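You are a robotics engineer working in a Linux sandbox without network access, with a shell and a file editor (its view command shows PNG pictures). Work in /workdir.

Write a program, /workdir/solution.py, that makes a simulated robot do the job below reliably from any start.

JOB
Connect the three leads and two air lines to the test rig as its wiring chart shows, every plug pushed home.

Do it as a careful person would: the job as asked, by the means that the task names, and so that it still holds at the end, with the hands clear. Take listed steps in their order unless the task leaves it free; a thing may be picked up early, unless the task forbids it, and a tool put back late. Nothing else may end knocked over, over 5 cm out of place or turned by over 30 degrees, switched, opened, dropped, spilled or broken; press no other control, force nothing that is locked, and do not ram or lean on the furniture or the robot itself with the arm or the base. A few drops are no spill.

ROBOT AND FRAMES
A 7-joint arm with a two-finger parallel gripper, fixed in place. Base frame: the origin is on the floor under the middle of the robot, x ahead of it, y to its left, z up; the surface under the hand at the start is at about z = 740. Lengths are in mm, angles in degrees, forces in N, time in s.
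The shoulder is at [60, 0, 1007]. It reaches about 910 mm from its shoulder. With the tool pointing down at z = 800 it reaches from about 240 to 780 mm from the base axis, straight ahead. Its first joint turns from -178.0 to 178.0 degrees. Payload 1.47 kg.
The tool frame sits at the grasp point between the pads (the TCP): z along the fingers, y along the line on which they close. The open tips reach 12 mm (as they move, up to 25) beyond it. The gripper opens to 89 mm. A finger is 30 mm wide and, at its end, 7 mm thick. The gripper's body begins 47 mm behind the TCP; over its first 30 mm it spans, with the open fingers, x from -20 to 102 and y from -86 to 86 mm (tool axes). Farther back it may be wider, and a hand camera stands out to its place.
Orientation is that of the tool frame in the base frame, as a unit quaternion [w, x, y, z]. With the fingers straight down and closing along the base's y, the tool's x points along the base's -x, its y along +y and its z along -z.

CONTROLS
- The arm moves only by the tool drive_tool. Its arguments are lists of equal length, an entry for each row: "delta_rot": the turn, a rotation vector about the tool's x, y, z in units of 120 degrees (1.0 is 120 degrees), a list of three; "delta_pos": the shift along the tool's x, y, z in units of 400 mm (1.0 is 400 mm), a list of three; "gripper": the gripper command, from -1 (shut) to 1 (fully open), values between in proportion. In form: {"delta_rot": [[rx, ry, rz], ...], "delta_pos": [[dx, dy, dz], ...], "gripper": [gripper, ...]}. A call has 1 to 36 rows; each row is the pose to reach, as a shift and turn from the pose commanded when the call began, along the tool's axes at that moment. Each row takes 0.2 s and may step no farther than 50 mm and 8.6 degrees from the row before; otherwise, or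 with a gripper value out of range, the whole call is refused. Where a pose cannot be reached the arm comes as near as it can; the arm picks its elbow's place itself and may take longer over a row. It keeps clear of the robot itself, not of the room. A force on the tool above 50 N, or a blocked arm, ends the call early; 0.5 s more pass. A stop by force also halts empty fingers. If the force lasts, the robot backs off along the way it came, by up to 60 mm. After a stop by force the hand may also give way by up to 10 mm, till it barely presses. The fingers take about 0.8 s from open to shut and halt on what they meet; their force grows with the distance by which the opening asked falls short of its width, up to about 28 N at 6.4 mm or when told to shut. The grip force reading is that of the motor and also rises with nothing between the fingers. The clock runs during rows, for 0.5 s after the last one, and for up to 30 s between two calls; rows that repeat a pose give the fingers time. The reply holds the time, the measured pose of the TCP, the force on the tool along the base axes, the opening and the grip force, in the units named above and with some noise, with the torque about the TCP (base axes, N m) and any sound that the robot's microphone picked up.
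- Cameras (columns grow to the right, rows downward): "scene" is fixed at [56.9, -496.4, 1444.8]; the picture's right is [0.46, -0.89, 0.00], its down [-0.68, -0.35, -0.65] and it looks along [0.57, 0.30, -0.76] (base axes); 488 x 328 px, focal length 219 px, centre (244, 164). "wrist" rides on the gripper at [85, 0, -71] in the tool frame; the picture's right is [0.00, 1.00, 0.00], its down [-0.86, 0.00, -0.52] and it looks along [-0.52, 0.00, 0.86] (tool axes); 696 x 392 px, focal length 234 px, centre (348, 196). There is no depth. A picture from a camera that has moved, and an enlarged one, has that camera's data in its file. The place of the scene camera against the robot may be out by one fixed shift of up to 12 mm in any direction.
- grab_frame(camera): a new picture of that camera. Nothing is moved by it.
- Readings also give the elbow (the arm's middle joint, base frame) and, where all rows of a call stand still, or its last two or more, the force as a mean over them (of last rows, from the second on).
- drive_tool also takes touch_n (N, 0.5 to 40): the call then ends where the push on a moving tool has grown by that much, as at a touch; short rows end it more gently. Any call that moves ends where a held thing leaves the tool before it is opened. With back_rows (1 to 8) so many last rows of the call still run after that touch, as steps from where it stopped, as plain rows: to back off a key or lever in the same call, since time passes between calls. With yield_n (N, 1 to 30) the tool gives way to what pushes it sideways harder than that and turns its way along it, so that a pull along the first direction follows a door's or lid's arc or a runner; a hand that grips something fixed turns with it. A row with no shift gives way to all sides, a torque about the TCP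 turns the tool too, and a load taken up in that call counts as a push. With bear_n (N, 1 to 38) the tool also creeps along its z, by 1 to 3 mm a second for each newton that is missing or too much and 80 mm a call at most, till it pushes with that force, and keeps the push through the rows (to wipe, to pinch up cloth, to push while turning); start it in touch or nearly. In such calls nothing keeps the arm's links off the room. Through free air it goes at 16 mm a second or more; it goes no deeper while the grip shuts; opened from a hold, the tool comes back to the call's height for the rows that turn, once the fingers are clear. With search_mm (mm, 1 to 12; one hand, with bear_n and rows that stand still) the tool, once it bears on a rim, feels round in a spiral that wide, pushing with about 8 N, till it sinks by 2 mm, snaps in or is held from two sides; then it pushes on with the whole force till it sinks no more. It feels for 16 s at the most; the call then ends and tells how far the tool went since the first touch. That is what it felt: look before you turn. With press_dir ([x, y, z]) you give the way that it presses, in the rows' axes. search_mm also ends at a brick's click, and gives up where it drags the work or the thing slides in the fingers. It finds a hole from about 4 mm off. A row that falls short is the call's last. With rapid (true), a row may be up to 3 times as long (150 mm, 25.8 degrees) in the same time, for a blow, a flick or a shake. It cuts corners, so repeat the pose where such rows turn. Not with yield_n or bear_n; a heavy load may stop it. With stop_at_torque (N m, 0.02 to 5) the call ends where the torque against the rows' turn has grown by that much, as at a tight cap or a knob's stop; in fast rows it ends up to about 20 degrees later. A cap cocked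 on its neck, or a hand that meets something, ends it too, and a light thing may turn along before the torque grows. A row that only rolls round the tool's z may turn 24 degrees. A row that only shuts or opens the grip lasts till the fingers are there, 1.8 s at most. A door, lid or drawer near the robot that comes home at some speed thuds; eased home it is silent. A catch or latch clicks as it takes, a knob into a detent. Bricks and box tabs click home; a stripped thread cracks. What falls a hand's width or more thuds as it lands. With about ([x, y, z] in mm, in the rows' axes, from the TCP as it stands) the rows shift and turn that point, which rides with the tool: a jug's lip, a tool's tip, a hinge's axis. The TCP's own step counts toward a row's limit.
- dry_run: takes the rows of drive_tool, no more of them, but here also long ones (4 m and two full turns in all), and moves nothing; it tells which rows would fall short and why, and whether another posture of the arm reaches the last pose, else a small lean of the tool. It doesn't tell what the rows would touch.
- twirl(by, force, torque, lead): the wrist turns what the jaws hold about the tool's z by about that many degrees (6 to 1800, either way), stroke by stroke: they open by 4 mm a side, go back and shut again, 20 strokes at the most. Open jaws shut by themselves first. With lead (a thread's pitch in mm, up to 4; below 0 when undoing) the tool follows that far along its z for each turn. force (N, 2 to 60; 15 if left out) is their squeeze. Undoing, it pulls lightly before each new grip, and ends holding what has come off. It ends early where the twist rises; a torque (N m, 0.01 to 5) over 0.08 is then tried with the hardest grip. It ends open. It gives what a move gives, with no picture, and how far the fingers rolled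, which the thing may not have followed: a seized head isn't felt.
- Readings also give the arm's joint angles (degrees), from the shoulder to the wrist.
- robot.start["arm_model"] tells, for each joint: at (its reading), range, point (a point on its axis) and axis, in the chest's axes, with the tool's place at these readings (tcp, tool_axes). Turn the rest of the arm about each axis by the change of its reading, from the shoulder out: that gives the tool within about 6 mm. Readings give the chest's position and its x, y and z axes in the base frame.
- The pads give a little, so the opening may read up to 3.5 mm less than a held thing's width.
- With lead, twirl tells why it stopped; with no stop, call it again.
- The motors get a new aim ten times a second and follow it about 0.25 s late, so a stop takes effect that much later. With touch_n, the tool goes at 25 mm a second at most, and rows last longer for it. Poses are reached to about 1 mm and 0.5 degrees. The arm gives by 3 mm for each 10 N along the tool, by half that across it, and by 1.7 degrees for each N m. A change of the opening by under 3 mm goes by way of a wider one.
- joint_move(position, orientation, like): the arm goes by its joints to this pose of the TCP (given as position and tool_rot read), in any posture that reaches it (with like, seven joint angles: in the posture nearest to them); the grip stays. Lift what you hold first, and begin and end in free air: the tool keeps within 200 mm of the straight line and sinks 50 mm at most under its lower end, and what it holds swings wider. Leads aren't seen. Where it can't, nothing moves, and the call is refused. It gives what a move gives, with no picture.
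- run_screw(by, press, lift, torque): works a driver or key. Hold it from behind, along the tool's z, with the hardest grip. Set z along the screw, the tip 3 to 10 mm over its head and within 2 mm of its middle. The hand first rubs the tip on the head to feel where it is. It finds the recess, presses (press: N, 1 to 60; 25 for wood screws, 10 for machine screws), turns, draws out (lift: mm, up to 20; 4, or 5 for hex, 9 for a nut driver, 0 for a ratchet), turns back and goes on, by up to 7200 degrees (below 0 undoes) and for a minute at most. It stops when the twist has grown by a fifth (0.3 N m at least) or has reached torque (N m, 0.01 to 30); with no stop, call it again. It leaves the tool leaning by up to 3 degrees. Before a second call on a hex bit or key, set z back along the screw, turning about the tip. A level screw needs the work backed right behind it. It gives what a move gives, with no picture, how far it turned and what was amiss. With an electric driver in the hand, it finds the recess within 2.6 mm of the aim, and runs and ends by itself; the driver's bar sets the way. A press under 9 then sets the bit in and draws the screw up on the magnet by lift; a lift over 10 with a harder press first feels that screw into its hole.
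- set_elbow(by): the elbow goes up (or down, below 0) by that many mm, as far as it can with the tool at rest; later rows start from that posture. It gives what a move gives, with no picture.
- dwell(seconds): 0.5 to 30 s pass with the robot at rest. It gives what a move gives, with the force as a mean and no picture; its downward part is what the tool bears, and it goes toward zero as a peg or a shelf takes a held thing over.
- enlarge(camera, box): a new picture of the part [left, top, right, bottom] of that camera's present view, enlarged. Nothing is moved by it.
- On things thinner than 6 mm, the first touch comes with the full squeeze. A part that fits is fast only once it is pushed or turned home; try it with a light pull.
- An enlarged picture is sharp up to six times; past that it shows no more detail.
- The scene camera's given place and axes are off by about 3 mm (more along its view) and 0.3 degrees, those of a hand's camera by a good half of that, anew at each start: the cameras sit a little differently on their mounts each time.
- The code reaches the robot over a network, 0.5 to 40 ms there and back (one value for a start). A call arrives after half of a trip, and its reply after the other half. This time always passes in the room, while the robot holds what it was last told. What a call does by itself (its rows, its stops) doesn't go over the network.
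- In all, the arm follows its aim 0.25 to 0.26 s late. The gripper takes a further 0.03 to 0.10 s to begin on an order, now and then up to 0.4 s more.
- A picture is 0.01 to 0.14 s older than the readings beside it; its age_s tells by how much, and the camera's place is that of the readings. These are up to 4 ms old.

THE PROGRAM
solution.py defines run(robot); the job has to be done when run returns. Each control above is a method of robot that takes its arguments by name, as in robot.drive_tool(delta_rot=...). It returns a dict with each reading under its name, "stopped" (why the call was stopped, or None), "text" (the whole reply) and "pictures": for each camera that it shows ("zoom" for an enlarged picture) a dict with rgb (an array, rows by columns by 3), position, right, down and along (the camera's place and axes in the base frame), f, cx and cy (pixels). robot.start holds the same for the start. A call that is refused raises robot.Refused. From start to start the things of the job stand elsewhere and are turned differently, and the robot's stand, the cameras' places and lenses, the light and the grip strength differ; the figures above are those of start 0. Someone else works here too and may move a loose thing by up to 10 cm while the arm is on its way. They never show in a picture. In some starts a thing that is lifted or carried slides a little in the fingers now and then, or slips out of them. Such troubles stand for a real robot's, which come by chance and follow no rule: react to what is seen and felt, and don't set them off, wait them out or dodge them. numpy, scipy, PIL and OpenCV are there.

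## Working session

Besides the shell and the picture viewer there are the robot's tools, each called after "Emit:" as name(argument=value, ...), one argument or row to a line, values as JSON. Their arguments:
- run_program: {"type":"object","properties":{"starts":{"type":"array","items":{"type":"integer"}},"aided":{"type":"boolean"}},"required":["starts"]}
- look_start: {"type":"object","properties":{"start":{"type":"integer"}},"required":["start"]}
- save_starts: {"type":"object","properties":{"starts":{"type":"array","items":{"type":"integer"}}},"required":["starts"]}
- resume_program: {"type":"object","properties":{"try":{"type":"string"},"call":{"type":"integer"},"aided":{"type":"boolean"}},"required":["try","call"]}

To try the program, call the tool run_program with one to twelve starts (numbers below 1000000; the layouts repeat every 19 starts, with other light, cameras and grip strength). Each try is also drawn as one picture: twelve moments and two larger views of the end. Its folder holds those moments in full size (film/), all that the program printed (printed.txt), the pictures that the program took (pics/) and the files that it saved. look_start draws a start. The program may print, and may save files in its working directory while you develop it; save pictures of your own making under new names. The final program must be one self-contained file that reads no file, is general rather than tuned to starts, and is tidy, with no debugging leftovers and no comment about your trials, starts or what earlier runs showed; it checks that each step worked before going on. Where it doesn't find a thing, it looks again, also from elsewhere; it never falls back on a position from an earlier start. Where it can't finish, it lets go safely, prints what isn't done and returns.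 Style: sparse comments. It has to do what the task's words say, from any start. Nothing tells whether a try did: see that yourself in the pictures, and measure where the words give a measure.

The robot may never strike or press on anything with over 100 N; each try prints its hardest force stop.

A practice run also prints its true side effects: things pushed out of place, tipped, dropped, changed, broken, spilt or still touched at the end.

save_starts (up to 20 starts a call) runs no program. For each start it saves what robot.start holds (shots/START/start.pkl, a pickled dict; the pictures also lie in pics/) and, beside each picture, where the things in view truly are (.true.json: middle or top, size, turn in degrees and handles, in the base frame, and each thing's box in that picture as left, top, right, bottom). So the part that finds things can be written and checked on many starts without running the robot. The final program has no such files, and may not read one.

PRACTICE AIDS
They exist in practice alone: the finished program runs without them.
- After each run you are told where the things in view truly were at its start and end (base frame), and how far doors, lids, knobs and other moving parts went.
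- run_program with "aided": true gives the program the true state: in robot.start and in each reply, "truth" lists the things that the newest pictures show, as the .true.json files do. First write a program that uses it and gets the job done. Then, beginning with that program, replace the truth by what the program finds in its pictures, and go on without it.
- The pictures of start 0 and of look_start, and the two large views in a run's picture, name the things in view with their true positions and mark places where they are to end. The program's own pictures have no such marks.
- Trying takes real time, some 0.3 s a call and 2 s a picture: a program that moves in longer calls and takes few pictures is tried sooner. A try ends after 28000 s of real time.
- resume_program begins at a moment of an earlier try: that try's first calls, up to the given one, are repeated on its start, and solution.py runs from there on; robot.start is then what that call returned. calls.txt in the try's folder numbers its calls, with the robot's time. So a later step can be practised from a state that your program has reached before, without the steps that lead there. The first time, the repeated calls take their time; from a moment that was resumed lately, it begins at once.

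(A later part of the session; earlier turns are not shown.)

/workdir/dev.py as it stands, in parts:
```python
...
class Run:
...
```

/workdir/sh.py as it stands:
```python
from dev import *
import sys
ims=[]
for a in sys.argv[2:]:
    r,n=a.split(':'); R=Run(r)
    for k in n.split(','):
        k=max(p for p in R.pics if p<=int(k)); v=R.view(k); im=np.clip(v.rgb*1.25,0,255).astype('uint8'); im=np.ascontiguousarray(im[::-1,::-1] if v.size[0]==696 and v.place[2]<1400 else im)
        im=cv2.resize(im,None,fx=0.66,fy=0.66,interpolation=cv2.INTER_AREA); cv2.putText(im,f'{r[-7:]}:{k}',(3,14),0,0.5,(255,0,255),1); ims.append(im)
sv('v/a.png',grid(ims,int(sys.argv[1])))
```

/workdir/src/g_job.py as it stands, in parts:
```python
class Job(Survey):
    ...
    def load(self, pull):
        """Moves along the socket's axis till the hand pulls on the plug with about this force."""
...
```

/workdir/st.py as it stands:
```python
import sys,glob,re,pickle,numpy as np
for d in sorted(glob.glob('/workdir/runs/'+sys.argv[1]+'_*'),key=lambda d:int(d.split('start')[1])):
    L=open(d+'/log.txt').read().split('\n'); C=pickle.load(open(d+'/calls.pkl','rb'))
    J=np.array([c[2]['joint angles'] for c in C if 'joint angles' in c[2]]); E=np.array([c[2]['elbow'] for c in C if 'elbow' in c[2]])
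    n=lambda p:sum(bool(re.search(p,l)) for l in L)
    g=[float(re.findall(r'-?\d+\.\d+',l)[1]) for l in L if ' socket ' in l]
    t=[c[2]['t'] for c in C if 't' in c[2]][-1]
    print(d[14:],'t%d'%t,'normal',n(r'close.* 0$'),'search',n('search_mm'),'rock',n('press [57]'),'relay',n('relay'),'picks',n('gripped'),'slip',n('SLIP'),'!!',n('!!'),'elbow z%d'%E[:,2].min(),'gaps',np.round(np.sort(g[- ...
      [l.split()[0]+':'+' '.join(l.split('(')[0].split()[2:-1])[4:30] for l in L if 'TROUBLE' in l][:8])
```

Emit:
run_program(
  starts=[190,191,193,197,198,200,201,202,203,205,206,208],
  aided=true,
)

```text
start 190: the program ran to its end; ended at 886 s after 556 calls; force stops 0; side effects: none; picture: runs/015_start190/film.png
truly, at the start (base frame, mm): green lead middle [329.0, 105.0, 747.0]; green plug middle [399.0, 29.0, 747.0], turned -153.0 degrees; yellow lead middle [374.0, 238.0, 743.0]; yellow plug middle [381.0, 135.0, 747.0], turned 169.0 degrees; orange lead middle [607.0, 213.0, 743.0]; orange plug middle [583.0, 112.0, 747.0], turned -178.0 degrees; orange plug middle [638.0, 114.0, 747.0], turned -178.0 degrees; black air line middle [338.0, -529.0, 743.0]; black plug middle [359.0, -430.0, 747.0], turned -28.0 degrees; black plug middle [408.0, -455.0, 747.0], turned -28.0 degrees; blue air line middle [550.0, -509.0, 743.0]; blue plug middle [469.0, -447.0, 747.0], turned 37.0 degrees; blue plug middle [513.0, -414.0, 747.0], turned 37.0 degrees; wiring chart middle [762.0, -219.0, 873.0], turned -108.0 degrees
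truly, at the end (base frame, mm): green lead middle [359.0, -75.0, 766.0]; green plug middle [446.0, 2.0, 776.0], turned -90.0 degrees; green plug middle [446.0, -131.0, 776.0], turned 91.0 degrees; yellow lead middle [358.0, -9.0, 768.0]; yellow plug middle [446.0, 61.0, 776.0], turned 88.0 degrees; yellow plug middle [446.0, -91.0, 776.0], turned -90.0 degrees; orange lead middle [351.0, -108.0, 769.0]; orange plug middle [446.0, -182.0, 776.0], turned -90.0 degrees; orange plug middle [446.0, -51.0, 776.0], turned -90.0 degrees; black air line middle [350.0, -314.0, 759.0]; black plug middle [443.0, -275.0, 776.0], turned -90.0 degrees; black plug middle [443.0, -364.0, 777.0], turned -90.0 degrees; blue air line middle [349.0, -278.0, 759.0]; blue plug middle [444.0, -235.0, 776.0], turned -90.0 degrees; blue plug middle [444.0, -324.0, 776.0], turned -90.0 degrees
All ten plugs are home.

start 191: the program ran to its end; ended at 872 s after 535 calls; force stops 0; side effects: none; picture: runs/015_start191/film.png
truly, at the start (base frame, mm): green lead middle [454.0, 346.0, 744.0]; green plug middle [384.0, 270.0, 747.0], turned 153.0 degrees; green plug middle [432.0, 244.0, 747.0], turned 152.0 degrees; yellow lead middle [498.0, 410.0, 743.0]; yellow plug middle [499.0, 306.0, 747.0], turned -164.0 degrees; yellow plug middle [552.0, 322.0, 747.0], turned -164.0 degrees; orange lead middle [606.0, 352.0, 743.0]; orange plug middle [621.0, 249.0, 747.0], turned -156.0 degrees; orange plug middle [672.0, 271.0, 747.0], turned -156.0 degrees; black air line middle [337.0, -395.0, 743.0]; blue air line middle [488.0, -373.0, 743.0]; blue plug middle [469.0, -273.0, 747.0], turned -5.0 degrees; blue plug middle [524.0, -278.0, 747.0], turned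 -5.0 degrees
truly, at the end (base frame, mm): green lead middle [402.0, 92.0, 757.0]; green plug middle [496.0, 19.0, 776.0], turned -90.0 degrees; green plug middle [496.0, 152.0, 776.0], turned -90.0 degrees; yellow lead middle [407.0, 122.0, 763.0]; yellow plug middle [496.0, 211.0, 776.0], turned -90.0 degrees; yellow plug middle [496.0, 59.0, 776.0], turned 90.0 degrees; orange lead middle [401.0, 39.0, 765.0]; orange plug middle [496.0, -32.0, 776.0], turned -90.0 degrees; orange plug middle [496.0, 99.0, 776.0], turned -90.0 degrees; black air line middle [400.0, -165.0, 759.0]; black plug middle [494.0, -125.0, 776.0], turned -90.0 degrees; black plug middle [494.0, -214.0, 776.0], turned -90.0 degrees; blue air line middle [399.0, -122.0, 760.0]; blue plug middle [494.0, -85.0, 776.0], turned -90.0 degrees; blue plug middle [494.0, -174.0, 776.0], turned -90.0 degrees
All ten plugs are home.

start 193: the program ran to its end; ended at 801 s after 492 calls; force stops 0; side effects: none; picture: runs/015_start193/film.png
truly, at the start (base frame, mm): green lead middle [446.0, 307.0, 752.0]; green plug middle [394.0, 232.0, 747.0], turned 143.0 degrees; green plug middle [438.0, 199.0, 747.0], turned 144.0 degrees; yellow lead middle [416.0, 416.0, 743.0]; yellow plug middle [432.0, 313.0, 747.0], turned -156.0 degrees; yellow plug middle [482.0, 335.0, 747.0], turned -156.0 degrees; orange lead middle [629.0, 352.0, 743.0]; orange plug middle [609.0, 251.0, 747.0], turned -176.0 degrees; orange plug middle [664.0, 255.0, 747.0], turned -176.0 degrees; black air line middle [357.0, -295.0, 743.0]; black plug middle [306.0, -207.0, 747.0], turned 15.0 degrees; black plug middle [359.0, -193.0, 747.0], turned 15.0 degrees; blue air line middle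 [573.0, -416.0, 743.0]; blue plug middle [589.0, -315.0, 747.0], turned -25.0 degrees; blue plug middle [639.0, -338.0, 747.0], turned -25.0 degrees; wiring chart middle [798.0, -36.0, 873.0], turned -84.0 degrees
truly, at the end (base frame, mm): green lead middle [357.0, 65.0, 758.0]; green plug middle [446.0, 19.0, 776.0], turned -90.0 degrees; green plug middle [446.0, 152.0, 776.0], turned -90.0 degrees; yellow lead middle [354.0, 131.0, 759.0]; yellow plug middle [446.0, 59.0, 776.0], turned -90.0 degrees; yellow plug middle [446.0, 211.0, 776.0], turned -90.0 degrees; orange lead middle [355.0, 28.0, 766.0]; orange plug middle [446.0, 99.0, 776.0], turned -90.0 degrees; orange plug middle [446.0, -32.0, 776.0], turned 91.0 degrees; black air line middle [350.0, -163.0, 759.0]; black plug middle [443.0, -125.0, 777.0], turned -90.0 degrees; black plug middle [444.0, -214.0, 776.0], turned -90.0 degrees; blue air line middle [350.0, -136.0, 766.0]; blue plug middle [444.0, -174.0, 776.0], turned 90.0 degrees; blue plug middle [444.0, -85.0, 776.0], turned -90.0 degrees
All ten plugs are home.

start 197: the program ran to its end; ended at 799 s after 508 calls; force stops 0; side effects: none; picture: runs/015_start197/film.png
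truly, at the start (base frame, mm): green lead middle [371.0, 324.0, 743.0]; green plug middle [326.0, 230.0, 747.0], turned 170.0 degrees; green plug middle [380.0, 221.0, 747.0], turned 170.0 degrees; yellow lead middle [400.0, 230.0, 743.0]; yellow plug middle [359.0, 130.0, 747.0], turned -164.0 degrees; yellow plug middle [412.0, 146.0, 747.0], turned -164.0 degrees; orange lead middle [615.0, 291.0, 743.0]; orange plug middle [575.0, 196.0, 747.0], turned 173.0 degrees; orange plug middle [630.0, 188.0, 747.0], turned 173.0 degrees; black air line middle [359.0, -323.0, 743.0]; black plug middle [329.0, -226.0, 747.0], turned 1.0 degrees; black plug middle [384.0, -225.0, 747.0], turned 1.0 degrees; blue air line middle [459.0, -454.0, 743.0]; blue plug middle [415.0, -362.0, 747.0], turned 10.0 degrees; blue plug middle [470.0, -353.0, 747.0], turned 10.0 degrees; wiring chart middle [779.0, -146.0, 873.0], turned -85.0 degrees
truly, at the end (base frame, mm): green lead middle [352.0, 39.0, 758.0]; green plug middle [446.0, -31.0, 776.0], turned -90.0 degrees; green plug middle [446.0, 102.0, 776.0], turned -90.0 degrees; yellow lead middle [362.0, 89.0, 756.0]; yellow plug middle [446.0, 161.0, 776.0], turned -90.0 degrees; yellow plug middle [446.0, 9.0, 776.0], turned 90.0 degrees; orange lead middle [352.0, -14.0, 758.0]; orange plug middle [446.0, -82.0, 776.0], turned -90.0 degrees; orange plug middle [446.0, 49.0, 776.0], turned -90.0 degrees; black air line middle [350.0, -214.0, 758.0]; black plug middle [444.0, -175.0, 776.0], turned -90.0 degrees; black plug middle [444.0, -264.0, 776.0], turned -90.0 degrees; blue air line middle [349.0, -177.0, 758.0]; blue plug middle [444.0, -135.0, 776.0], turned -90.0 degrees; blue plug middle [444.0, -224.0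, 776.0], turned -90.0 degrees
All ten plugs are home.

start 198: the program ran to its end; ended at 863 s after 524 calls; force stops 0; side effects: none; picture: runs/015_start198/film.png
truly, at the start (base frame, mm): green lead middle [311.0, 304.0, 743.0]; green plug middle [347.0, 206.0, 747.0], turned -144.0 degrees; green plug middle [392.0, 239.0, 747.0], turned -144.0 degrees; yellow lead middle [588.0, 229.0, 743.0]; yellow plug middle [578.0, 165.0, 747.0], turned 148.0 degrees; yellow plug middle [624.0, 136.0, 747.0], turned 148.0 degrees; orange lead middle [623.0, 378.0, 743.0]; orange plug middle [582.0, 283.0, 747.0], turned 172.0 degrees; orange plug middle [636.0, 275.0, 747.0], turned 172.0 degrees; black air line middle [443.0, -340.0, 743.0]; black plug middle [368.0, -274.0, 747.0], turned 36.0 degrees; black plug middle [412.0, -242.0, 747.0], turned 36.0 degrees; blue air line middle [530.0, -438.0, 743.0]; blue plug middle [495.0, -343.0, 747.0], turned 5.0 degrees; blue plug middle [550.0, -338.0, 747.0], turned 5.0 degrees; wiring chart middle [799.0, -63.0, 873.0], turned -99.0 degrees
truly, at the end (base frame, mm): green lead middle [352.0, 36.0, 757.0]; green plug middle [446.0, -31.0, 776.0], turned -90.0 degrees; green plug middle [446.0, 102.0, 776.0], turned -90.0 degrees; yellow lead middle [360.0, 88.0, 757.0]; yellow plug middle [446.0, 161.0, 776.0], turned 90.0 degrees; yellow plug middle [446.0, 9.0, 776.0], turned -90.0 degrees; orange lead middle [351.0, -14.0, 760.0]; orange plug middle [446.0, -82.0, 776.0], turned -90.0 degrees; orange plug middle [446.0, 49.0, 776.0], turned -90.0 degrees; black air line middle [351.0, -211.0, 758.0]; black plug middle [444.0, -175.0, 776.0], turned -90.0 degrees; black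 plug middle [444.0, -264.0, 776.0], turned -90.0 degrees; blue air line middle [349.0, -177.0, 758.0]; blue plug middle [444.0, -135.0, 776.0], turned -90.0 degrees; blue plug middle [444.0, -224.0, 776.0], turned -90.0 degrees
All ten plugs are home.

start 200: the program ran to its end; ended at 838 s after 515 calls; force stops 0; side effects: none; picture: runs/015_start200/film.png
truly, at the start (base frame, mm): green lead middle [362.0, 351.0, 743.0]; green plug middle [307.0, 261.0, 747.0], turned 164.0 degrees; green plug middle [360.0, 246.0, 747.0], turned 164.0 degrees; yellow lead middle [482.0, 381.0, 744.0]; yellow plug middle [410.0, 316.0, 747.0], turned 150.0 degrees; yellow plug middle [456.0, 273.0, 747.0], turned 157.0 degrees; orange lead middle [523.0, 401.0, 744.0]; orange plug middle [555.0, 301.0, 747.0], turned -152.0 degrees; orange plug middle [599.0, 332.0, 747.0], turned -146.0 degrees; black air line middle [339.0, -311.0, 743.0]; black plug middle [285.0, -226.0, 747.0], turned 17.0 degrees; black plug middle [338.0, -210.0, 747.0], turned 17.0 degrees; blue air line middle [658.0, -399.0, 743.0]; blue plug middle [628.0, -301.0, 747.0], turned 1.0 degrees; blue plug middle [683.0, -300.0, 747.0], turned 1.0 degrees; wiring chart middle [776.0, 34.0, 873.0], turned -98.0 degrees
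truly, at the end (base frame, mm): green lead middle [352.0, 90.0, 757.0]; green plug middle [446.0, 19.0, 776.0], turned -90.0 degrees; green plug middle [446.0, 152.0, 776.0], turned -90.0 degrees; yellow lead middle [354.0, 133.0, 759.0]; yellow plug middle [446.0, 59.0, 776.0], turned -90.0 degrees; yellow plug middle [446.0, 211.0, 776.0], turned -90.0 degrees; orange lead middle [352.0, 36.0, 758.0]; orange plug middle [446.0, -32.0, 776.0], turned -90.0 degrees; orange plug middle [446.0, 99.0, 776.0], turned -90.0 degrees; black air line middle [356.0, -180.0, 766.0]; black plug middle [444.0, -214.0, 776.0], turned 89.0 degrees; black plug middle [444.0, -125.0, 776.0], turned -90.0 degrees; blue air line middle [349.0, -133.0, 772.0]; blue plug middle [444.0, -174.0, 776.0], turned 91.0 degrees; blue plug middle [444.0, -85.0, 776.0], turned -90.0 degrees
All ten plugs are home.

start 201: the program ran to its end; ended at 895 s after 547 calls; force stops 0; side effects: none; picture: runs/015_start201/film.png
truly, at the start (base frame, mm): green lead middle [337.0, 202.0, 743.0]; green plug middle [332.0, 98.0, 747.0], turned -167.0 degrees; green plug middle [386.0, 110.0, 747.0], turned -167.0 degrees; yellow lead middle [450.0, 265.0, 743.0]; yellow plug middle [441.0, 161.0, 747.0], turned -169.0 degrees; yellow plug middle [495.0, 171.0, 747.0], turned -169.0 degrees; orange lead middle [670.0, 311.0, 743.0]; orange plug middle [655.0, 208.0, 747.0], turned -173.0 degrees; orange plug middle [710.0, 215.0, 747.0], turned -173.0 degrees; black air line middle [384.0, -382.0, 743.0]; black plug middle [362.0, -283.0, 747.0], turned -3.0 degrees; black plug middle [417.0, -286.0, 747.0], turned -3.0 degrees; blue air line middle [452.0, -504.0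, 743.0]; blue plug middle [424.0, -407.0, 747.0], turned -1.0 degrees; blue plug middle [475.0, -405.0, 747.0], turned 2.0 degrees
truly, at the end (base frame, mm): green lead middle [357.0, -15.0, 766.0]; green plug middle [446.0, 52.0, 776.0], turned -90.0 degrees; green plug middle [446.0, -81.0, 776.0], turned 90.0 degrees; yellow lead middle [353.0, 27.0, 768.0]; yellow plug middle [446.0, -41.0, 776.0], turned -90.0 degrees; yellow plug middle [446.0, 111.0, 776.0], turned -90.0 degrees; orange lead middle [355.0, -72.0, 766.0]; orange plug middle [446.0, -1.0, 776.0], turned -90.0 degrees; orange plug middle [446.0, -132.0, 776.0], turned 90.0 degrees; black air line middle [350.0, -263.0, 758.0]; black plug middle [444.0, -225.0, 776.0], turned -90.0 degrees; black plug middle [444.0, -314.0, 776.0], turned -90.0 degrees; blue air line middle [350.0, -235.0, 767.0]; blue plug middle [444.0, -274.0, 776.0], turned 89.0 degrees; blue plug middle [444.0, -185.0, 776.0], turned -90.0 degrees
All ten plugs are home.

start 202: the program ran to its end; ended at 854 s after 521 calls; force stops 0; side effects: none; picture: runs/015_start202/film.png
truly, at the start (base frame, mm): green lead middle [330.0, 303.0, 743.0]; green plug middle [288.0, 208.0, 747.0], turned 171.0 degrees; green plug middle [342.0, 199.0, 747.0], turned 171.0 degrees; yellow lead middle [422.0, 318.0, 743.0]; yellow plug middle [428.0, 214.0, 747.0], turned -161.0 degrees; yellow plug middle [480.0, 232.0, 747.0], turned -161.0 degrees; orange lead middle [520.0, 398.0, 743.0]; orange plug middle [474.0, 305.0, 747.0], turned 169.0 degrees; orange plug middle [527.0, 294.0, 747.0], turned 169.0 degrees; black air line middle [329.0, -363.0, 743.0]; black plug middle [298.0, -267.0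, 747.0], turned 2.0 degrees; black plug middle [353.0, -264.0, 747.0], turned 2.0 degrees; blue air line middle [614.0, -423.0, 743.0]; blue plug middle [605.0, -322.0, 747.0], turned -11.0 degrees; wiring chart middle [732.0, 49.0, 873.0], turned -89.0 degrees
truly, at the end (base frame, mm): green lead middle [352.0, 42.0, 758.0]; green plug middle [446.0, -31.0, 776.0], turned -89.0 degrees; green plug middle [446.0, 102.0, 776.0], turned -90.0 degrees; yellow lead middle [353.0, 83.0, 760.0]; yellow plug middle [446.0, 9.0, 776.0], turned -90.0 degrees; yellow plug middle [446.0, 161.0, 776.0], turned -90.0 degrees; orange lead middle [355.0, -22.0, 766.0]; orange plug middle [446.0, 49.0, 776.0], turned -90.0 degrees; orange plug middle [446.0, -82.0, 776.0], turned 91.0 degrees; black air line middle [356.0, -230.0, 766.0]; black plug middle [444.0, -264.0, 776.0], turned 91.0 degrees; black plug middle [444.0, -175.0, 776.0], turned -90.0 degrees; blue air line middle [350.0, -181.0, 771.0]; blue plug middle [444.0, -224.0, 776.0], turned 91.0 degrees; blue plug middle [444.0, -135.0, 776.0], turned -90.0 degrees
All ten plugs are home.

start 203: the program ran to its end; ended at 857 s after 533 calls; force stops 0; side effects: none; picture: runs/015_start203/film.png
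truly, at the start (base frame, mm): green lead middle [460.0, 299.0, 744.0]; green plug middle [388.0, 223.0, 747.0], turned 152.0 degrees; green plug middle [438.0, 197.0, 747.0], turned 153.0 degrees; yellow lead middle [516.0, 297.0, 744.0]; yellow plug middle [490.0, 196.0, 747.0], turned -180.0 degrees; yellow plug middle [544.0, 197.0, 747.0], turned -179.0 degrees; orange lead middle [668.0, 340.0, 743.0]; orange plug middle [624.0, 246.0, 747.0], turned 170.0 degrees; orange plug middle [678.0, 237.0, 747.0], turned 170.0 degrees; black air line middle [531.0, -488.0, 743.0]; black plug middle [493.0, -394.0, 747.0], turned 6.0 degrees; black plug middle [548.0, -388.0, 747.0], turned 6.0 degrees; blue air line middle [614.0, -527.0, 743.0]; blue plug middle [633.0, -427.0, 747.0], turned -26.0 degrees; blue plug middle [683.0, -451.0, 747.0], turned -26.0 degrees
truly, at the end (base frame, mm): green lead middle [452.0, -11.0, 760.0]; green plug middle [546.0, -81.0, 776.0], turned -89.0 degrees; green plug middle [546.0, 52.0, 776.0], turned -90.0 degrees; yellow lead middle [454.0, 31.0, 757.0]; yellow plug middle [546.0, -41.0, 776.0], turned -90.0 degrees; yellow plug middle [546.0, 111.0, 776.0], turned -90.0 degrees; orange lead middle [455.0, -72.0, 766.0]; orange plug middle [546.0, -1.0, 776.0], turned -90.0 degrees; orange plug middle [546.0, -132.0, 776.0], turned 91.0 degrees; black air line middle [450.0, -264.0, 758.0]; black plug middle [544.0, -225.0, 776.0], turned -90.0 degrees; black plug middle [544.0, -314.0, 776.0], turned -90.0 degrees; blue air line middle [449.0, -228.0, 758.0]; blue plug middle [544.0, -185.0, 776.0], turned -90.0 degrees; blue plug middle [544.0, -274.0, 776.0], turned -90.0 degrees
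solution.py:162: RuntimeWarning: divide by zero encountered in divide
  n = cv2.GaussianBlur(rgb, (0, 0), 0.6) / bench
solution.py:164: RuntimeWarning: invalid value encountered in divide
  chroma = (n + 0.02) / (total[..., None] + 0.06) - 1 / 3
solution.py:166: RuntimeWarning: invalid value encountered in divide
  warmth = np.clip(np.log((n[..., 0] + 0.04) / (n[..., 2] + 0.04)), 0, 1)
All ten plugs are home.

start 205: the program ran to its end; ended at 882 s after 529 calls; force stops 0; side effects: none; picture: runs/015_start205/film.png
truly, at the start (base frame, mm): green lead middle [484.0, 163.0, 743.0]; green plug middle [432.0, 73.0, 747.0], turned 165.0 degrees; green plug middle [485.0, 59.0, 747.0], turned 165.0 degrees; yellow lead middle [545.0, 283.0, 744.0]; yellow plug middle [500.0, 189.0, 747.0], turned 170.0 degrees; yellow plug middle [554.0, 180.0, 747.0], turned 170.0 degrees; orange lead middle [600.0, 193.0, 743.0]; orange plug middle [620.0, 91.0, 747.0], turned -153.0 degrees; orange plug middle [669.0, 116.0, 747.0], turned -153.0 degrees; black air line middle [447.0, -508.0, 743.0]
truly, at the end (base frame, mm): green lead middle [408.0, -73.0, 766.0]; green plug middle [496.0, 2.0, 776.0], turned -90.0 degrees; green plug middle [496.0, -131.0, 776.0], turned 90.0 degrees; yellow lead middle [404.0, -14.0, 758.0]; yellow plug middle [496.0, -91.0, 776.0], turned -90.0 degrees; yellow plug middle [496.0, 61.0, 776.0], turned -90.0 degrees; orange lead middle [402.0, -105.0, 765.0]; orange plug middle [496.0, -182.0, 776.0], turned -90.0 degrees; orange plug middle [496.0, -51.0, 776.0], turned -90.0 degrees; black air line middle [407.0, -328.0, 766.0]; black plug middle [494.0, -364.0, 776.0], turned 91.0 degrees; black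 plug middle [494.0, -275.0, 776.0], turned -90.0 degrees; blue air line middle [399.0, -277.0, 760.0]; blue plug middle [494.0, -235.0, 776.0], turned -90.0 degrees; blue plug middle [494.0, -324.0, 776.0], turned -90.0 degrees; wiring chart middle [731.0, -260.0, 873.0], turned -89.0 degrees
Setback: the fingers met something on the way down
All ten plugs are home.

start 206: the program ran to its end; ended at 837 s after 514 calls; force stops 0; side effects: none; picture: runs/015_start206/film.png
truly, at the start (base frame, mm): green lead middle [337.0, 217.0, 743.0]; green plug middle [329.0, 113.0, 747.0], turned -169.0 degrees; green plug middle [383.0, 123.0, 747.0], turned -169.0 degrees; yellow lead middle [382.0, 338.0, 743.0]; yellow plug middle [400.0, 235.0, 747.0], turned -155.0 degrees; yellow plug middle [449.0, 259.0, 747.0], turned -155.0 degrees; orange lead middle [598.0, 242.0, 743.0]; orange plug middle [577.0, 141.0, 747.0], turned -176.0 degrees; orange plug middle [632.0, 144.0, 747.0], turned -176.0 degrees; black air line middle [444.0, -380.0, 743.0]; black plug middle [378.0, -302.0, 747.0], turned 25.0 degrees; black plug middle [428.0, -279.0, 747.0], turned 25.0 degrees; blue air line middle [576.0, -479.0, 743.0]; blue plug middle [504.0, -406.0, 747.0], turned 29.0 degrees; blue plug middle [552.0, -380.0, 747.0], turned 29.0 degrees
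truly, at the end (base frame, mm): green lead middle [352.0, 35.0, 762.0]; green plug middle [446.0, 102.0, 776.0], turned -90.0 degrees; green plug middle [446.0, -31.0, 776.0], turned 90.0 degrees; yellow lead middle [352.0, 84.0, 767.0]; yellow plug middle [446.0, 9.0, 776.0], turned -90.0 degrees; yellow plug middle [446.0, 161.0, 776.0], turned -90.0 degrees; orange lead middle [351.0, -15.0, 762.0]; orange plug middle [446.0, -82.0, 776.0], turned -90.0 degrees; orange plug middle [446.0, 49.0, 776.0], turned -90.0 degrees; black air line middle [350.0, -214.0, 757.0]; black plug middle [444.0, -175.0, 776.0], turned -90.0 degrees; black plug middle [444.0, -264.0, 776.0], turned -90.0 degrees; blue air line middle [349.0, -176.0, 759.0]; blue plug middle [444.0, -135.0, 776.0], turned -90.0 degrees; blue plug middle [444.0, -224.0, 776.0], turned -90.0 degrees
All ten plugs are home.

start 208: the program ran to its end; ended at 870 s after 548 calls; force stops 0; side effects: none; picture: runs/015_start208/film.png
truly, at the start (base frame, mm): green lead middle [373.0, 284.0, 743.0]; green plug middle [332.0, 188.0, 747.0], turned 172.0 degrees; green plug middle [387.0, 180.0, 747.0], turned 172.0 degrees; yellow lead middle [477.0, 337.0, 743.0]; yellow plug middle [428.0, 246.0, 747.0], turned 167.0 degrees; yellow plug middle [482.0, 233.0, 747.0], turned 167.0 degrees; orange lead middle [644.0, 306.0, 743.0]; orange plug middle [584.0, 221.0, 747.0], turned 161.0 degrees; orange plug middle [636.0, 203.0, 747.0], turned 161.0 degrees; black air line middle [351.0, -386.0, 743.0]; black plug middle [343.0, -285.0, 747.0], turned 20.0 degrees; blue air line middle [410.0, -455.0, 745.0]; blue plug middle [389.0, -355.0, 747.0], turned -4.0 degrees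; blue plug middle [445.0, -359.0, 747.0], turned -4.0 degrees; wiring chart middle [770.0, -210.0, 873.0], turned -76.0 degrees
truly, at the end (base frame, mm): green lead middle [352.0, -17.0, 758.0]; green plug middle [446.0, -81.0, 776.0], turned -90.0 degrees; green plug middle [446.0, 52.0, 776.0], turned -90.0 degrees; yellow lead middle [354.0, 32.0, 759.0]; yellow plug middle [446.0, -41.0, 776.0], turned -90.0 degrees; yellow plug middle [446.0, 111.0, 776.0], turned -90.0 degrees; orange lead middle [354.0, -72.0, 766.0]; orange plug middle [446.0, -1.0, 776.0], turned -90.0 degrees; orange plug middle [446.0, -132.0, 776.0], turned 91.0 degrees; black air line middle [350.0, -263.0, 758.0]; black plug middle [444.0, -225.0, 776.0], turned -90.0 degrees; black plug middle [444.0, -314.0, 776.0], turned -90.0 degrees; blue air line middle [350.0, -242.0, 765.0]; blue plug middle [444.0, -185.0, 776.0], turned 91.0 degrees; blue plug middle [443.0, -274.0, 775.0], turned -90.0 degrees
Setback: the fingers met something on the way down
All ten plugs are home.
```

```bash
cd /workdir; python st.py 015; python - <<'EOF'
from dev import *
for d in sorted(glob.glob('runs/01[45]_*')):
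    R=Run(d[5:]); print(d,R.bench)
EOF
grep -B8 -A8 TROUBLE runs/015_start205/log.txt runs/015_start208/log.txt | cut -c19-220; grep -h " rig " runs/015_*/log.txt; python sh.py 3 015_start203:3,12,20,40,46,50
```

```text
015_start190 t885 normal 0 search 5 rock 0 relay 0 picks 10 slip 0 !! 0 elbow z1154 gaps [-0.4  0.   0.1] []
015_start191 t871 normal 1 search 2 rock 0 relay 0 picks 10 slip 0 !! 0 elbow z1129 gaps [-0.2  0.1  0.2] []
015_start193 t801 normal 0 search 1 rock 0 relay 0 picks 10 slip 0 !! 0 elbow z1134 gaps [-0.9 -0.6 -0.4] []
015_start197 t799 normal 0 search 0 rock 0 relay 0 picks 10 slip 0 !! 0 elbow z1151 gaps [-0.2 -0.1  0.2] []
015_start198 t863 normal 2 search 0 rock 0 relay 0 picks 10 slip 0 !! 0 elbow z1026 gaps [-0.7 -0.6 -0.2] []
015_start200 t838 normal 0 search 1 rock 0 relay 0 picks 10 slip 0 !! 0 elbow z1103 gaps [-0.2  0.   0.2] []
015_start201 t894 normal 1 search 5 rock 0 relay 0 picks 10 slip 0 !! 0 elbow z1174 gaps [-1.  -0.7 -0.5] []
015_start202 t853 normal 1 search 0 rock 0 relay 0 picks 10 slip 0 !! 0 elbow z1110 gaps [-1.  -0.8 -0.5] []
015_start203 t857 normal 0 search 1 rock 2 relay 0 picks 10 slip 0 !! 1 elbow z1094 gaps [-0.6 -0.1  0. ] []
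015_start205 t881 normal 1 search 0 rock 0 relay 0 picks 10 slip 0 !! 0 elbow z1107 gaps [-0.3 -0.2 -0.1] ['53:fingers met something on t']
015_start206 t837 normal 0 search 3 rock 0 relay 0 picks 10 slip 0 !! 0 elbow z1193 gaps [-0.   0.1  0.4] []
015_start208 t870 normal 0 search 1 rock 0 relay 0 picks 10 slip 0 !! 0 elbow z1209 gaps [-0.5 -0.2  0.2] ['334:fingers met something on t']
runs/014_start10 [133.11 125.84 108.85]
runs/014_start14 [114.04 102.75  84.12]
runs/014_start15 [141.65 132.73 110.12]
runs/014_start17 [133.05 119.31  97.25]
runs/014_start2 [160.39 150.99 126.16]
runs/014_start4 [135.41 129.91 115.47]
runs/014_start5 [118.89 118.84 106.47]
runs/014_start6 [148.61 142.43 118.25]
runs/014_start9 [172.57 161.56 138.92]
runs/015_start190 [168.51 165.37 143.97]
runs/015_start191 [139.12 128.03 103.9 ]
runs/015_start193 [157.58 144.   120.9 ]
runs/015_start197 [148.24 141.49 122.94]
runs/015_start198 [154.1  149.84 130.97]
runs/015_start200 [135.44 129.24 114.88]
runs/015_start201 [126.87 126.39 107.97]
runs/015_start202 [169.9  154.56 128.69]
runs/015_start203 [157.05 149.56 124.69]
runs/015_start205 [142.97 139.99 115.26]
runs/015_start206 [137.13 134.01 113.  ]
runs/015_start208 [160.54 148.65 123.43]
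log.txt- 40   cross yellow green 16.75 0.00
log.txt- 40 lead yellow {'orange': np.float64(1213.4472641116568), 'yellow': np.float64(162.38568541625395), 'green': np.float64(1032.18320504643)}
log.txt- 44   option yellow [-132.6    7.7    6.8] -104.00 0.79 0.37 -1.00
log.txt- 44   option yellow [-123.6  -47.8    6.8] -96.00 0.78 0.84 1.00
log.txt- 44 plug yellow [-132.6    7.7    6.8] -104.00
log.txt- 44   plan ((68.50 BEAM [180. 136.   2.]) (64.26 HUB 2 [-30. 136.   2.])) -1.00
log.txt- 48   hover [ 497.3  177.3  747.  -101.2    0.8] 0.97 (0.85)
log.txt- 52   close [ 497.3  177.4  747.1 -101.     0.3] 0.96 (TRUE [ 0.4 -0.1 -0. ] 0.99 90) [0. 0.] 11.32 180
log.txt: 53 TROUBLE the fingers met something on the way down 23.60 (stopped in row 2: the force on the tool changed by as much as was asked; the commanded pose now lies on the row's line, as far along 
log.txt- 60   option yellow [-131.1    7.7    6.8] -104.00 0.78 1.33 -1.00
log.txt- 60   option yellow [-122.1  -47.8    6.8] -96.00 0.77 0.71 1.00
log.txt- 60 plug yellow [-122.1  -47.8    6.8] -96.00
log.txt- 60   plan ((88.50 BEAM [180. 136.   2.]) (43.86 HUB 2 [-30. 136.   2.])) 1.00
log.txt- 64   hover [ 551.6  167.5  747.1 -100.1   -0.5] 1.00 (0.84)
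log.txt- 68   close [551.6 167.6 747.5 -99.9  -0.8] 0.98 (TRUE [ 0.4  0.6 -0.7] -0.06 89) [-6.  0.] 9.05 180
log.txt- 73   gripped 14.20 [-23.3   0.  -23.8 180.   -6.2]
log.txt- 75   held 0.65 [-0.5 -0.  -0.9] [ 0.4 -1.6] 0.95 (TRUE [-1.3  0.3 -0.3] 0.16 89) 14.20

log.txt-322   cross blue black 60.00 2.25
log.txt-322 lead blue {'blue': np.float64(55.325436574191066), 'black': np.float64(1013.735571277324)}
log.txt-326   option blue [473.7  11.8   6.9] 88.00 0.88 0.80 -1.00
log.txt-326   option blue [470.7  68.8   6.9] 88.00 0.85 0.43 1.00
log.txt-326 plug blue [470.7  68.8   6.9] 88.00
log.txt-326   plan ((14.69 VALVE A [474. 136.   2.]) (0.97 PUSHER OUT [252. 136.   2.])) 1.00
log.txt-329   hover [ 390.8 -341.2  746.9   85.9   -0.1] 0.95 (0.96)
log.txt-333   close [ 390.7 -341.2  747.4   85.7    0.2] 0.93 (TRUE [-0.7  0.2 -0.4] 0.34 90) [0. 0.] 16.02 180
log.txt:334 TROUBLE the fingers met something on the way down 24.10 (stopped in row 2: the force on the tool changed by as much as was asked; the commanded pose now lies on the row's line, as far along 
log.txt-341   option blue [473.7  11.8   6.9] 88.00 0.87 0.79 -1.00
log.txt-341   option blue [470.7  68.8   6.9] 88.00 0.86 1.41 1.00
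log.txt-341 plug blue [473.7  11.8   6.9] 88.00
log.txt-341   plan ((-4.50 VALVE A [474. 136.   2.]) (20.97 PUSHER OUT [252. 136.   2.])) -1.00
log.txt-344   hover [ 446.  -344.4  746.8   85.9    0. ] 0.95 (0.97)
log.txt-348   close [ 446.1 -344.5  747.2   85.9    0.8] 0.93 (TRUE [-0.1 -0.5 -0. ] 0.11 90) [0. 6.] 3.48 180
log.txt-352   gripped 13.50 [-24.8   0.  -21.2 180.   -0.2]
log.txt-354   held -0.27 [ 0.7  0.  -0.2] [-0.1  0.5] 0.83 (TRUE [ 0.5  0.6 -0.2] 0.13 91) 13.50
 39 rig [457.7  61.3 740.3] -0.01 [-0.6 -1.7  0.7 -0.   0.2 -0. ] 23 22 0.11
 39 rig [507.6 211.2 740.1] 0.05 [-0.7 -0.6  1.  -0.1  0.1 -0.2] 23 22 0.16
 33 rig [457.5 211.  739.9] -0.02 [-1.1  0.2 -0.3  0.   0.3  0.1] 20 16 0.09
 29 rig [457.9 161.1 740.4] -0.07 [-0.3 -2.   2.  -0.   0.   0. ] 22 22 0.12
 35 rig [457.2 161.3 740.2] 0.07 [ 0.7 -0.7  0.3 -0.  -0.  -0.1] 24 21 0.10
 39 rig [457.9 211.  739.5] 0.01 [ 0.5  0.1 -3.7 -0.   0.1  0. ] 21 20 0.11
 38 rig [457.5 111.1 740.2] -0.02 [-0.5  0.4  0.6  0.  -0.3  0. ] 21 17 0.17
 35 rig [457.2 161.1 740.1] 0.02 [-0.1 -3.1 -0.4  0.2 -0.1 -0.1] 20 19 0.11
 36 rig [557.4 111.1 740.2] 0.06 [ 0.2 -0.   0.8 -0.2  0.1 -0.1] 23 23 0.13
 33 rig [507.7  61.4 740.2] -0.01 [-1.   0.9  2.3  0.1  0.1 -0. ] 22 21 0.09
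 32 rig [457.8 161.2 740.3] 0.02 [ 0.4  0.1  0.8  0.1  0.3 -0.2] 22 20 0.13
 29 rig [457.6 111.2 740.1] 0.02 [ 1.2 -0.1 -0.2  0.1 -0.2  0. ] 22 21 0.10Traceback (most recent call last):
  File "/workdir/sh.py", line 7, in <module>
    k=max(p for p in R.pics if p<=int(k)); v=R.view(k); im=np.clip(v.rgb*1.25,0,255).astype('uint8'); im=np.ascontiguousarray(im[::-1,::-1] if v.size[0]==696 and v.place[2]<1400 else im)
ValueError: max() iterable argument is empty
```

View /workdir/runs/015_start203/film.png

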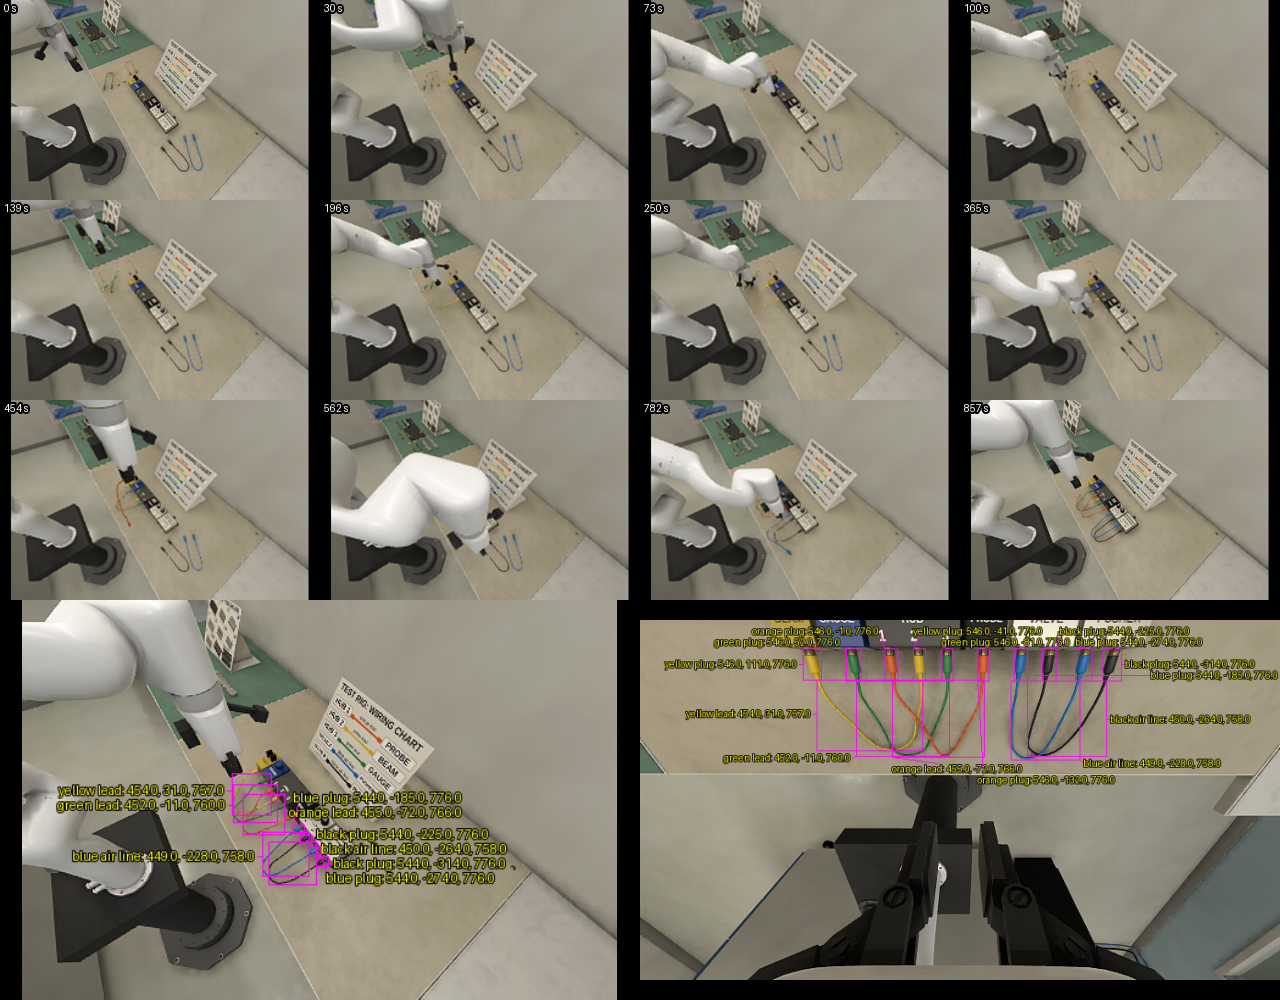

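```bash
cd /workdir && grep -E "chart" runs/015_start203/log.txt | cut -c1-200; grep -B8 -A6 "press [57]" runs/015_start203/log.txt | cut -c1-250; python - <<'EOF'
from dev import *
for r,n in (('015_start205',53),('015_start208',334)):
    R=Run(r)
    for k in range(n-4,n+1):
        c=R.calls[k-1]; print(k,c[0],c[2].get('position'),c[2].get('ft_force'),c[2].get('mean force'),c[2].get('ft_torque'),c[2].get('joint angles'),c[2]['stopped'], np.round(np.array(c[1].get('delta_pos',[]))*400,1).tolist())
EOF
python sh.py 2 015_start205:48,52 015_start208:329,333
```

```text
 12 chart [768.5 -86.5  -3.8] {'orange': ('HUB 1', 'PROBE'), 'yellow': ('HUB 2', 'BEAM'), 'green': ('HUB 3', 'GAUGE'), 'blue': ('VALVE A', 'PUSHER OUT'), 'black': ('VALVE B', 'PUSHER IN')}
 16 chart [768.5 -86.5  -3.8] None
 19 chart [768.  -87.5  -3.5] {'orange': ('HUB 1', 'PROBE'), 'yellow': ('HUB 2', 'BEAM'), 'green': ('HUB 3', 'GAUGE'), 'blue': ('VALVE A', 'PUSHER OUT'), 'black': ('VALVE B', 'PUSHER IN')}
141   hover [ 424.5  183.3  747.3 -134.3   -4.2] 0.66 (0.96)
145   close [ 424.9  182.8  748.9 -136.9  -12.8] 0.74 (TRUE [ 0.5  0.2 -0.6] -67.10 68) [0. 0.] 66.75 180
150   gripped 14.10 [-21.2   0.  -24.7 180.  -12.9]
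152   held -0.39 [-0.2 -0.2 -0.2] [-0.1 -4.9] 0.88 (TRUE [ 1.2  0.6 -0.6] -65.07 69) 14.10
165   held -0.39 [ 0.  -0.  -0.5] [-0.6 -5.3] 0.78 (TRUE [ 1.  -0.4 -0.6] -39.78 82) 14.10
170   push 12.43 [-0.8  0.   0.5] (stopped in row 5: the force on the tool changed by as much as was asked; the commanded pose now lies on the row's line, as far along as the tool got)
175   press 0.00 (search_mm) 5.18 [-7.4  0.1  1.3] (mean force: [-7.37, 0.05, 1.27] the tool went since the first touch: [7.4, -1.2, 5.4] stopped in row 8: it sank and bears again, or is held from two sides; the commanded pose is now the measured one
176   press 0.00 () 5.07 [-14.7  -0.1   7.1] (mean force: [-14.67, -0.1, 7.13])
177   press 5.00 (about) 1.03 [-12.5   0.2   2.6] ()
178   press 7.00 (about) -1.87 [-17.2  -1.2   3.4] (heard: snap)
193    socket GAUGE 0.06 -0.36 [-0.1 -0.3] 1.00 (TRUE [ 0.6 -0.1 -0.2] -0.06 90)
195   option green [232.  134.1   6.8] -88.00 0.77 0.05 0
195 plug green [232.  134.1   6.8] -88.00
198   hover [ 425.3 -140.   747.2  -85.3   -0.5] 0.97 (0.98)
202   close [ 425.6 -140.5  748.2  -85.2   -0.1] 0.95 (TRUE [ 0.4  0.5 -1.2] 0.22 90) [0. 0.] 69.96 180
207   gripped 13.40 [-20.8   0.  -19.  180.    0.2]
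49 drive_tool [501.1, 196.8, 866.8] [-0.7, 0.5, -0.3] None [-0.04, 0.01, -0.02] [11.2, 9.9, 13.2, 122.7, -2.8, 47.4, 127.4] None [[-1.0, -19.8, 2.8], [-2.9, -56.7, 7.9], [-3.9, -76.5, 10.7]]
50 drive_tool [501.0, 198.6, 795.3] [-0.2, 0.5, 1.0] None [0.0, -0.02, 0.01] [12.6, 18.4, 11.7, 124.9, -5.9, 37.4, 129.8] None [[-0.2, 0.0, 18.8], [-0.5, 0.1, 53.6], [-0.7, 0.1, 72.4]]
51 dwell [500.8, 198.6, 795.1] [-0.5, 0.5, 0.9] [0.16, 0.07, 0.14] [0.0, 0.03, 0.03] [12.6, 18.4, 11.7, 125.0, -5.9, 37.3, 129.9] None []
52 enlarge None None None None None None []
53 drive_tool [502.6, 198.4, 769.0] [-0.3, -0.2, 2.2] None [0.0, -0.01, -0.01] [13.6, 22.1, 10.6, 125.0, -7.9, 33.7, 130.4] stopped in row 2: the force on the tool changed by as much as was asked; the commanded pose now lies on the row's line, as far along as the tool got [[0.3, -0.3, 14.2], [0.5, -0.7, 28.4]]
330 drive_tool [389.6, -361.2, 866.9] [0.3, 0.3, 0.0] None [0.01, -0.01, -0.02] [-28.6, 11.4, -19.8, 121.1, 5.3, 48.2, -137.9] None [[-0.6, 19.5, 2.7], [-1.7, 55.6, 7.7], [-2.2, 75.1, 10.4]]
331 drive_tool [389.8, -362.6, 793.3] [0.3, -0.2, -0.4] None [0.02, 0.03, 0.02] [-30.4, 20.1, -17.6, 123.7, 10.0, 37.6, -140.8] None [[-0.3, -0.1, 18.8], [-0.8, -0.3, 53.7], [-1.1, -0.4, 72.5]]
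332 dwell [389.8, -362.5, 793.5] [0.4, -0.5, -0.1] [-0.21, 0.08, 0.2] [0.0, 0.01, 0.01] [-30.4, 20.0, -17.6, 123.7, 10.0, 37.6, -140.8] None []
333 enlarge None None None None None None []
334 drive_tool [388.4, -362.2, 769.0] [-0.9, 1.1, 1.6] None [0.01, 0.03, 0.0] [-31.3, 23.2, -16.4, 124.1, 11.7, 34.2, -141.5] stopped in row 2: the force on the tool changed by as much as was asked; the commanded pose now lies on the row's line, as far along as the tool got [[0.1, -0.3, 13.5], [0.1, -0.7, 26.9]]
```

View /workdir/v/a.png

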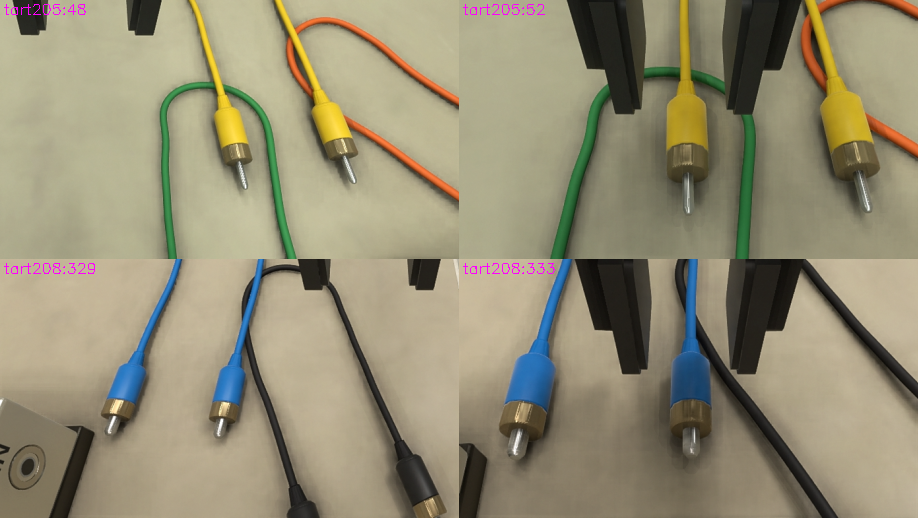

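```bash
cd /workdir && cat > t_moved.py <<'EOF'
import pickle,glob,sys,numpy as np
for d in sorted(glob.glob('runs/'+sys.argv[1]+'_*')):
    C=pickle.load(open(d+'/calls.pkl','rb')); last={}; gripped=0
    for k,c in enumerate(C):
        w=c[2].get('grip_width')
        if w is not None and w<20: gripped=k
        T=c[2].get('truth')
        if not T or not c[2]['pictures']: continue
        T=T['things'] if isinstance(T,dict) else T
        for t in T:
            if 'plug' in t['name']: continue
            p=np.array(t['centre'])
            if t['name'] in last:
                j,q=last[t['name']]
                if np.linalg.norm(p-q)>8 and (gripped<j or 'chart' in t['name']): print(d,t['name'],j+1,k+1,q,p)
            last[t['name']]=(k,p)
EOF
python t_moved.py '01[345]'; grep "held" runs/01[345]_*/log.txt | python -c "
import sys,re
for l in sys.stdin:
    x=[float(a) for a in re.findall(r'-?\d+\.\d*|(?<= )\d+(?=\))',l.split('held')[1])]
    if len(x)>=12 and (abs(x[0])>2 or abs(x[5])>2.5 or abs(x[9])>1.6 or abs(x[7])>2.5): print(l.strip())
"
```

```text
runs/013_start1/log.txt:328   held 0.00 [ 1.1 -0.5 -0.3] [0.2 2.6] 1.00 (TRUE [-0.5  0.4  0.1] 0.11 90) 13.90
runs/013_start4/log.txt:137   held 2.69 [-1.1 -1.1 -2.2] [-0.   1.8] 0.89 (TRUE [-3.4  0.5 -0.6] -0.00 90) 13.60
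runs/013_start7/log.txt:305   held -3.07 [3.  0.7 1.6] [-0.   1.2] 0.98 (TRUE [ 1.9 -0.5  2. ] 0.89 96) 13.50
runs/013_start8/log.txt:139   held 0.71 [ 0.4  1.3 -0.6] [0.2 2.6] 0.89 (TRUE [ 2.1  0.5 -2.6] 0.00 91) 14.10
runs/013_start8/log.txt:152   held 0.00 [ 1.1  1.6 -1.4] [ 0.3 -0.9] 0.95 (TRUE [ 2.4  0.1 -2.3] -1.00 93) 13.50
runs/013_start8/log.txt:395   held -1.99 [1.7 0.9 1.4] [-1.1  1.1] 0.85 (TRUE [0.1 0.3 2. ] -178.00 103) 13.70
runs/014_start15/log.txt:548   held 0.74 [-0.  -0.1 -1.1] [-0.5  0. ] 0.95 (TRUE [ 0.6  0.4 -1.7] 0.11 90) 14.30
runs/014_start4/log.txt: 90   held -0.40 [1.3 1.  0.1] [-0.2  2.9] 0.63 (TRUE [ 0.5  0.1 -0.3] -161.77 94) 13.40
runs/014_start4/log.txt:381   held 0.50 [ 0.6 -0.3 -0.5] [0.3 2.6] 0.94 (TRUE [ 0.1 -0.6 -0.3] -0.73 90) 14.20
runs/014_start5/log.txt:336   held -0.06 [ 1.2 -0.6 -0.3] [-0.2  2.8] 0.67 (TRUE [-0.9 -0.5  0.3] -175.00 94) 13.90
runs/014_start5/log.txt:344   held 0.52 [ 0.4  0.3 -0.4] [-0.2  2.7] 0.92 (TRUE [-0.9 -0.3  0.5] -175.66 94) 13.90
runs/014_start9/log.txt:143   held 0.37 [ 1.  -0.7 -0.7] [0.2 2.9] 0.69 (TRUE [-1.2  0.  -0.2] -0.77 94) 13.30
runs/015_start190/log.txt:208   held -0.68 [ 1.7 -0.2  0.4] [0.3 3.8] 0.95 (TRUE [-0.2  0.3  1.7] 161.62 96) 14.00
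runs/015_start190/log.txt:217   held -0.86 [ 2.  -0.2  0.4] [0.4 3.9] 0.88 (TRUE [-0.4  0.7  1.8] 160.77 96) 14.00
runs/015_start190/log.txt:471   held 0.58 [ 0.   0.2 -0.7] [-0.   0.3] 0.86 (TRUE [ 0.8  0.  -1.8] 0.00 90) 13.60
runs/015_start191/log.txt: 72   held -0.41 [ 2.1 -0.5 -0.2] [0.2 4.8] 0.61 (TRUE [-0.1  0.1  1. ] -1.00 96) 13.50
runs/015_start191/log.txt:162   held -0.59 [ 1.7 -0.3  0.4] [0.3 4.1] 1.00 (TRUE [-0.7  0.3  0.9] 179.28 95) 13.40
runs/015_start191/log.txt:176   held -0.46 [ 1.1 -0.2  0.8] [0.4 4.2] 0.70 (TRUE [-0.1  0.2  0.8] 179.43 95) 13.40
runs/015_start200/log.txt:159   held 0.22 [ 1.  -0.3  0.2] [-0.1  4.9] 0.87 (TRUE [-0.1 -0.2  1.2] -1.00 96) 13.50
runs/015_start201/log.txt:154   held 0.36 [-0.2  0.6  0.1] [0.4 1.2] 0.81 (TRUE [ 1.9 -0.5 -2.3] 0.02 90) 14.10
runs/015_start201/log.txt:171   held 0.59 [ 0.8 -0.1 -1.3] [-0.6  1.3] 0.97 (TRUE [ 1.4  0.  -2.5] 0.66 93) 14.10
runs/015_start201/log.txt:211   held 0.57 [ 0.6  0.3 -1.3] [-0.4  0.6] 0.93 (TRUE [ 1.3  0.2 -2.4] 0.35 90) 13.60
runs/015_start201/log.txt:220   held 0.60 [ 0.1  0.6 -0.7] [-0.3  1.1] 0.87 (TRUE [ 1.1 -0.5 -3. ] 0.11 91) 14.00
runs/015_start201/log.txt:402   held 0.73 [ 0.   0.3 -0.9] [-0.2  0.7] 0.75 (TRUE [ 0.9  0.3 -2. ] 0.11 90) 13.30
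runs/015_start201/log.txt:409   held 0.79 [ 0.3  0.3 -1.4] [-0.4  0.6] 0.97 (TRUE [ 1.2  0.4 -1.9] 0.11 90) 14.20
runs/015_start201/log.txt:499   held 0.40 [ 0.2  0.4 -0.7] [-0.4  0.5] 0.83 (TRUE [ 1.7  0.4 -1.7] 179.68 90) 13.50
runs/015_start202/log.txt:215   held 0.26 [ 0.9  0.1 -1.1] [0.2 0.8] 0.76 (TRUE [ 1.  -0.5 -1.8] 0.23 90) 13.70
runs/015_start203/log.txt:152   held -0.39 [-0.2 -0.2 -0.2] [-0.1 -4.9] 0.88 (TRUE [ 1.2  0.6 -0.6] -65.07 69) 14.10
runs/015_start203/log.txt:165   held -0.39 [ 0.  -0.  -0.5] [-0.6 -5.3] 0.78 (TRUE [ 1.  -0.4 -0.6] -39.78 82) 14.10
runs/015_start205/log.txt:367   held -0.09 [ 2.   0.1 -1.1] [0.1 2.7] 1.00 (TRUE [ 0.3  0.2 -0.1] 0.34 90) 14.10
runs/015_start206/log.txt:380   held -0.72 [ 1.5 -0.3  0.5] [-0.1  3.3] 0.92 (TRUE [ 0.9 -0.8  0.3] 0.77 94) 13.60
runs/015_start208/log.txt:255   held -0.49 [ 1.3 -0.1  0.3] [-0.1  3.1] 0.95 (TRUE [ 0.4 -0.2  0.4] -0.89 93) 13.60
runs/015_start208/log.txt:368   held -0.43 [ 1.8 -0.2  1.1] [0.9 7.5] 0.84 (TRUE [ 0.5  0.  -0.5] 2.46 101) 13.50
```

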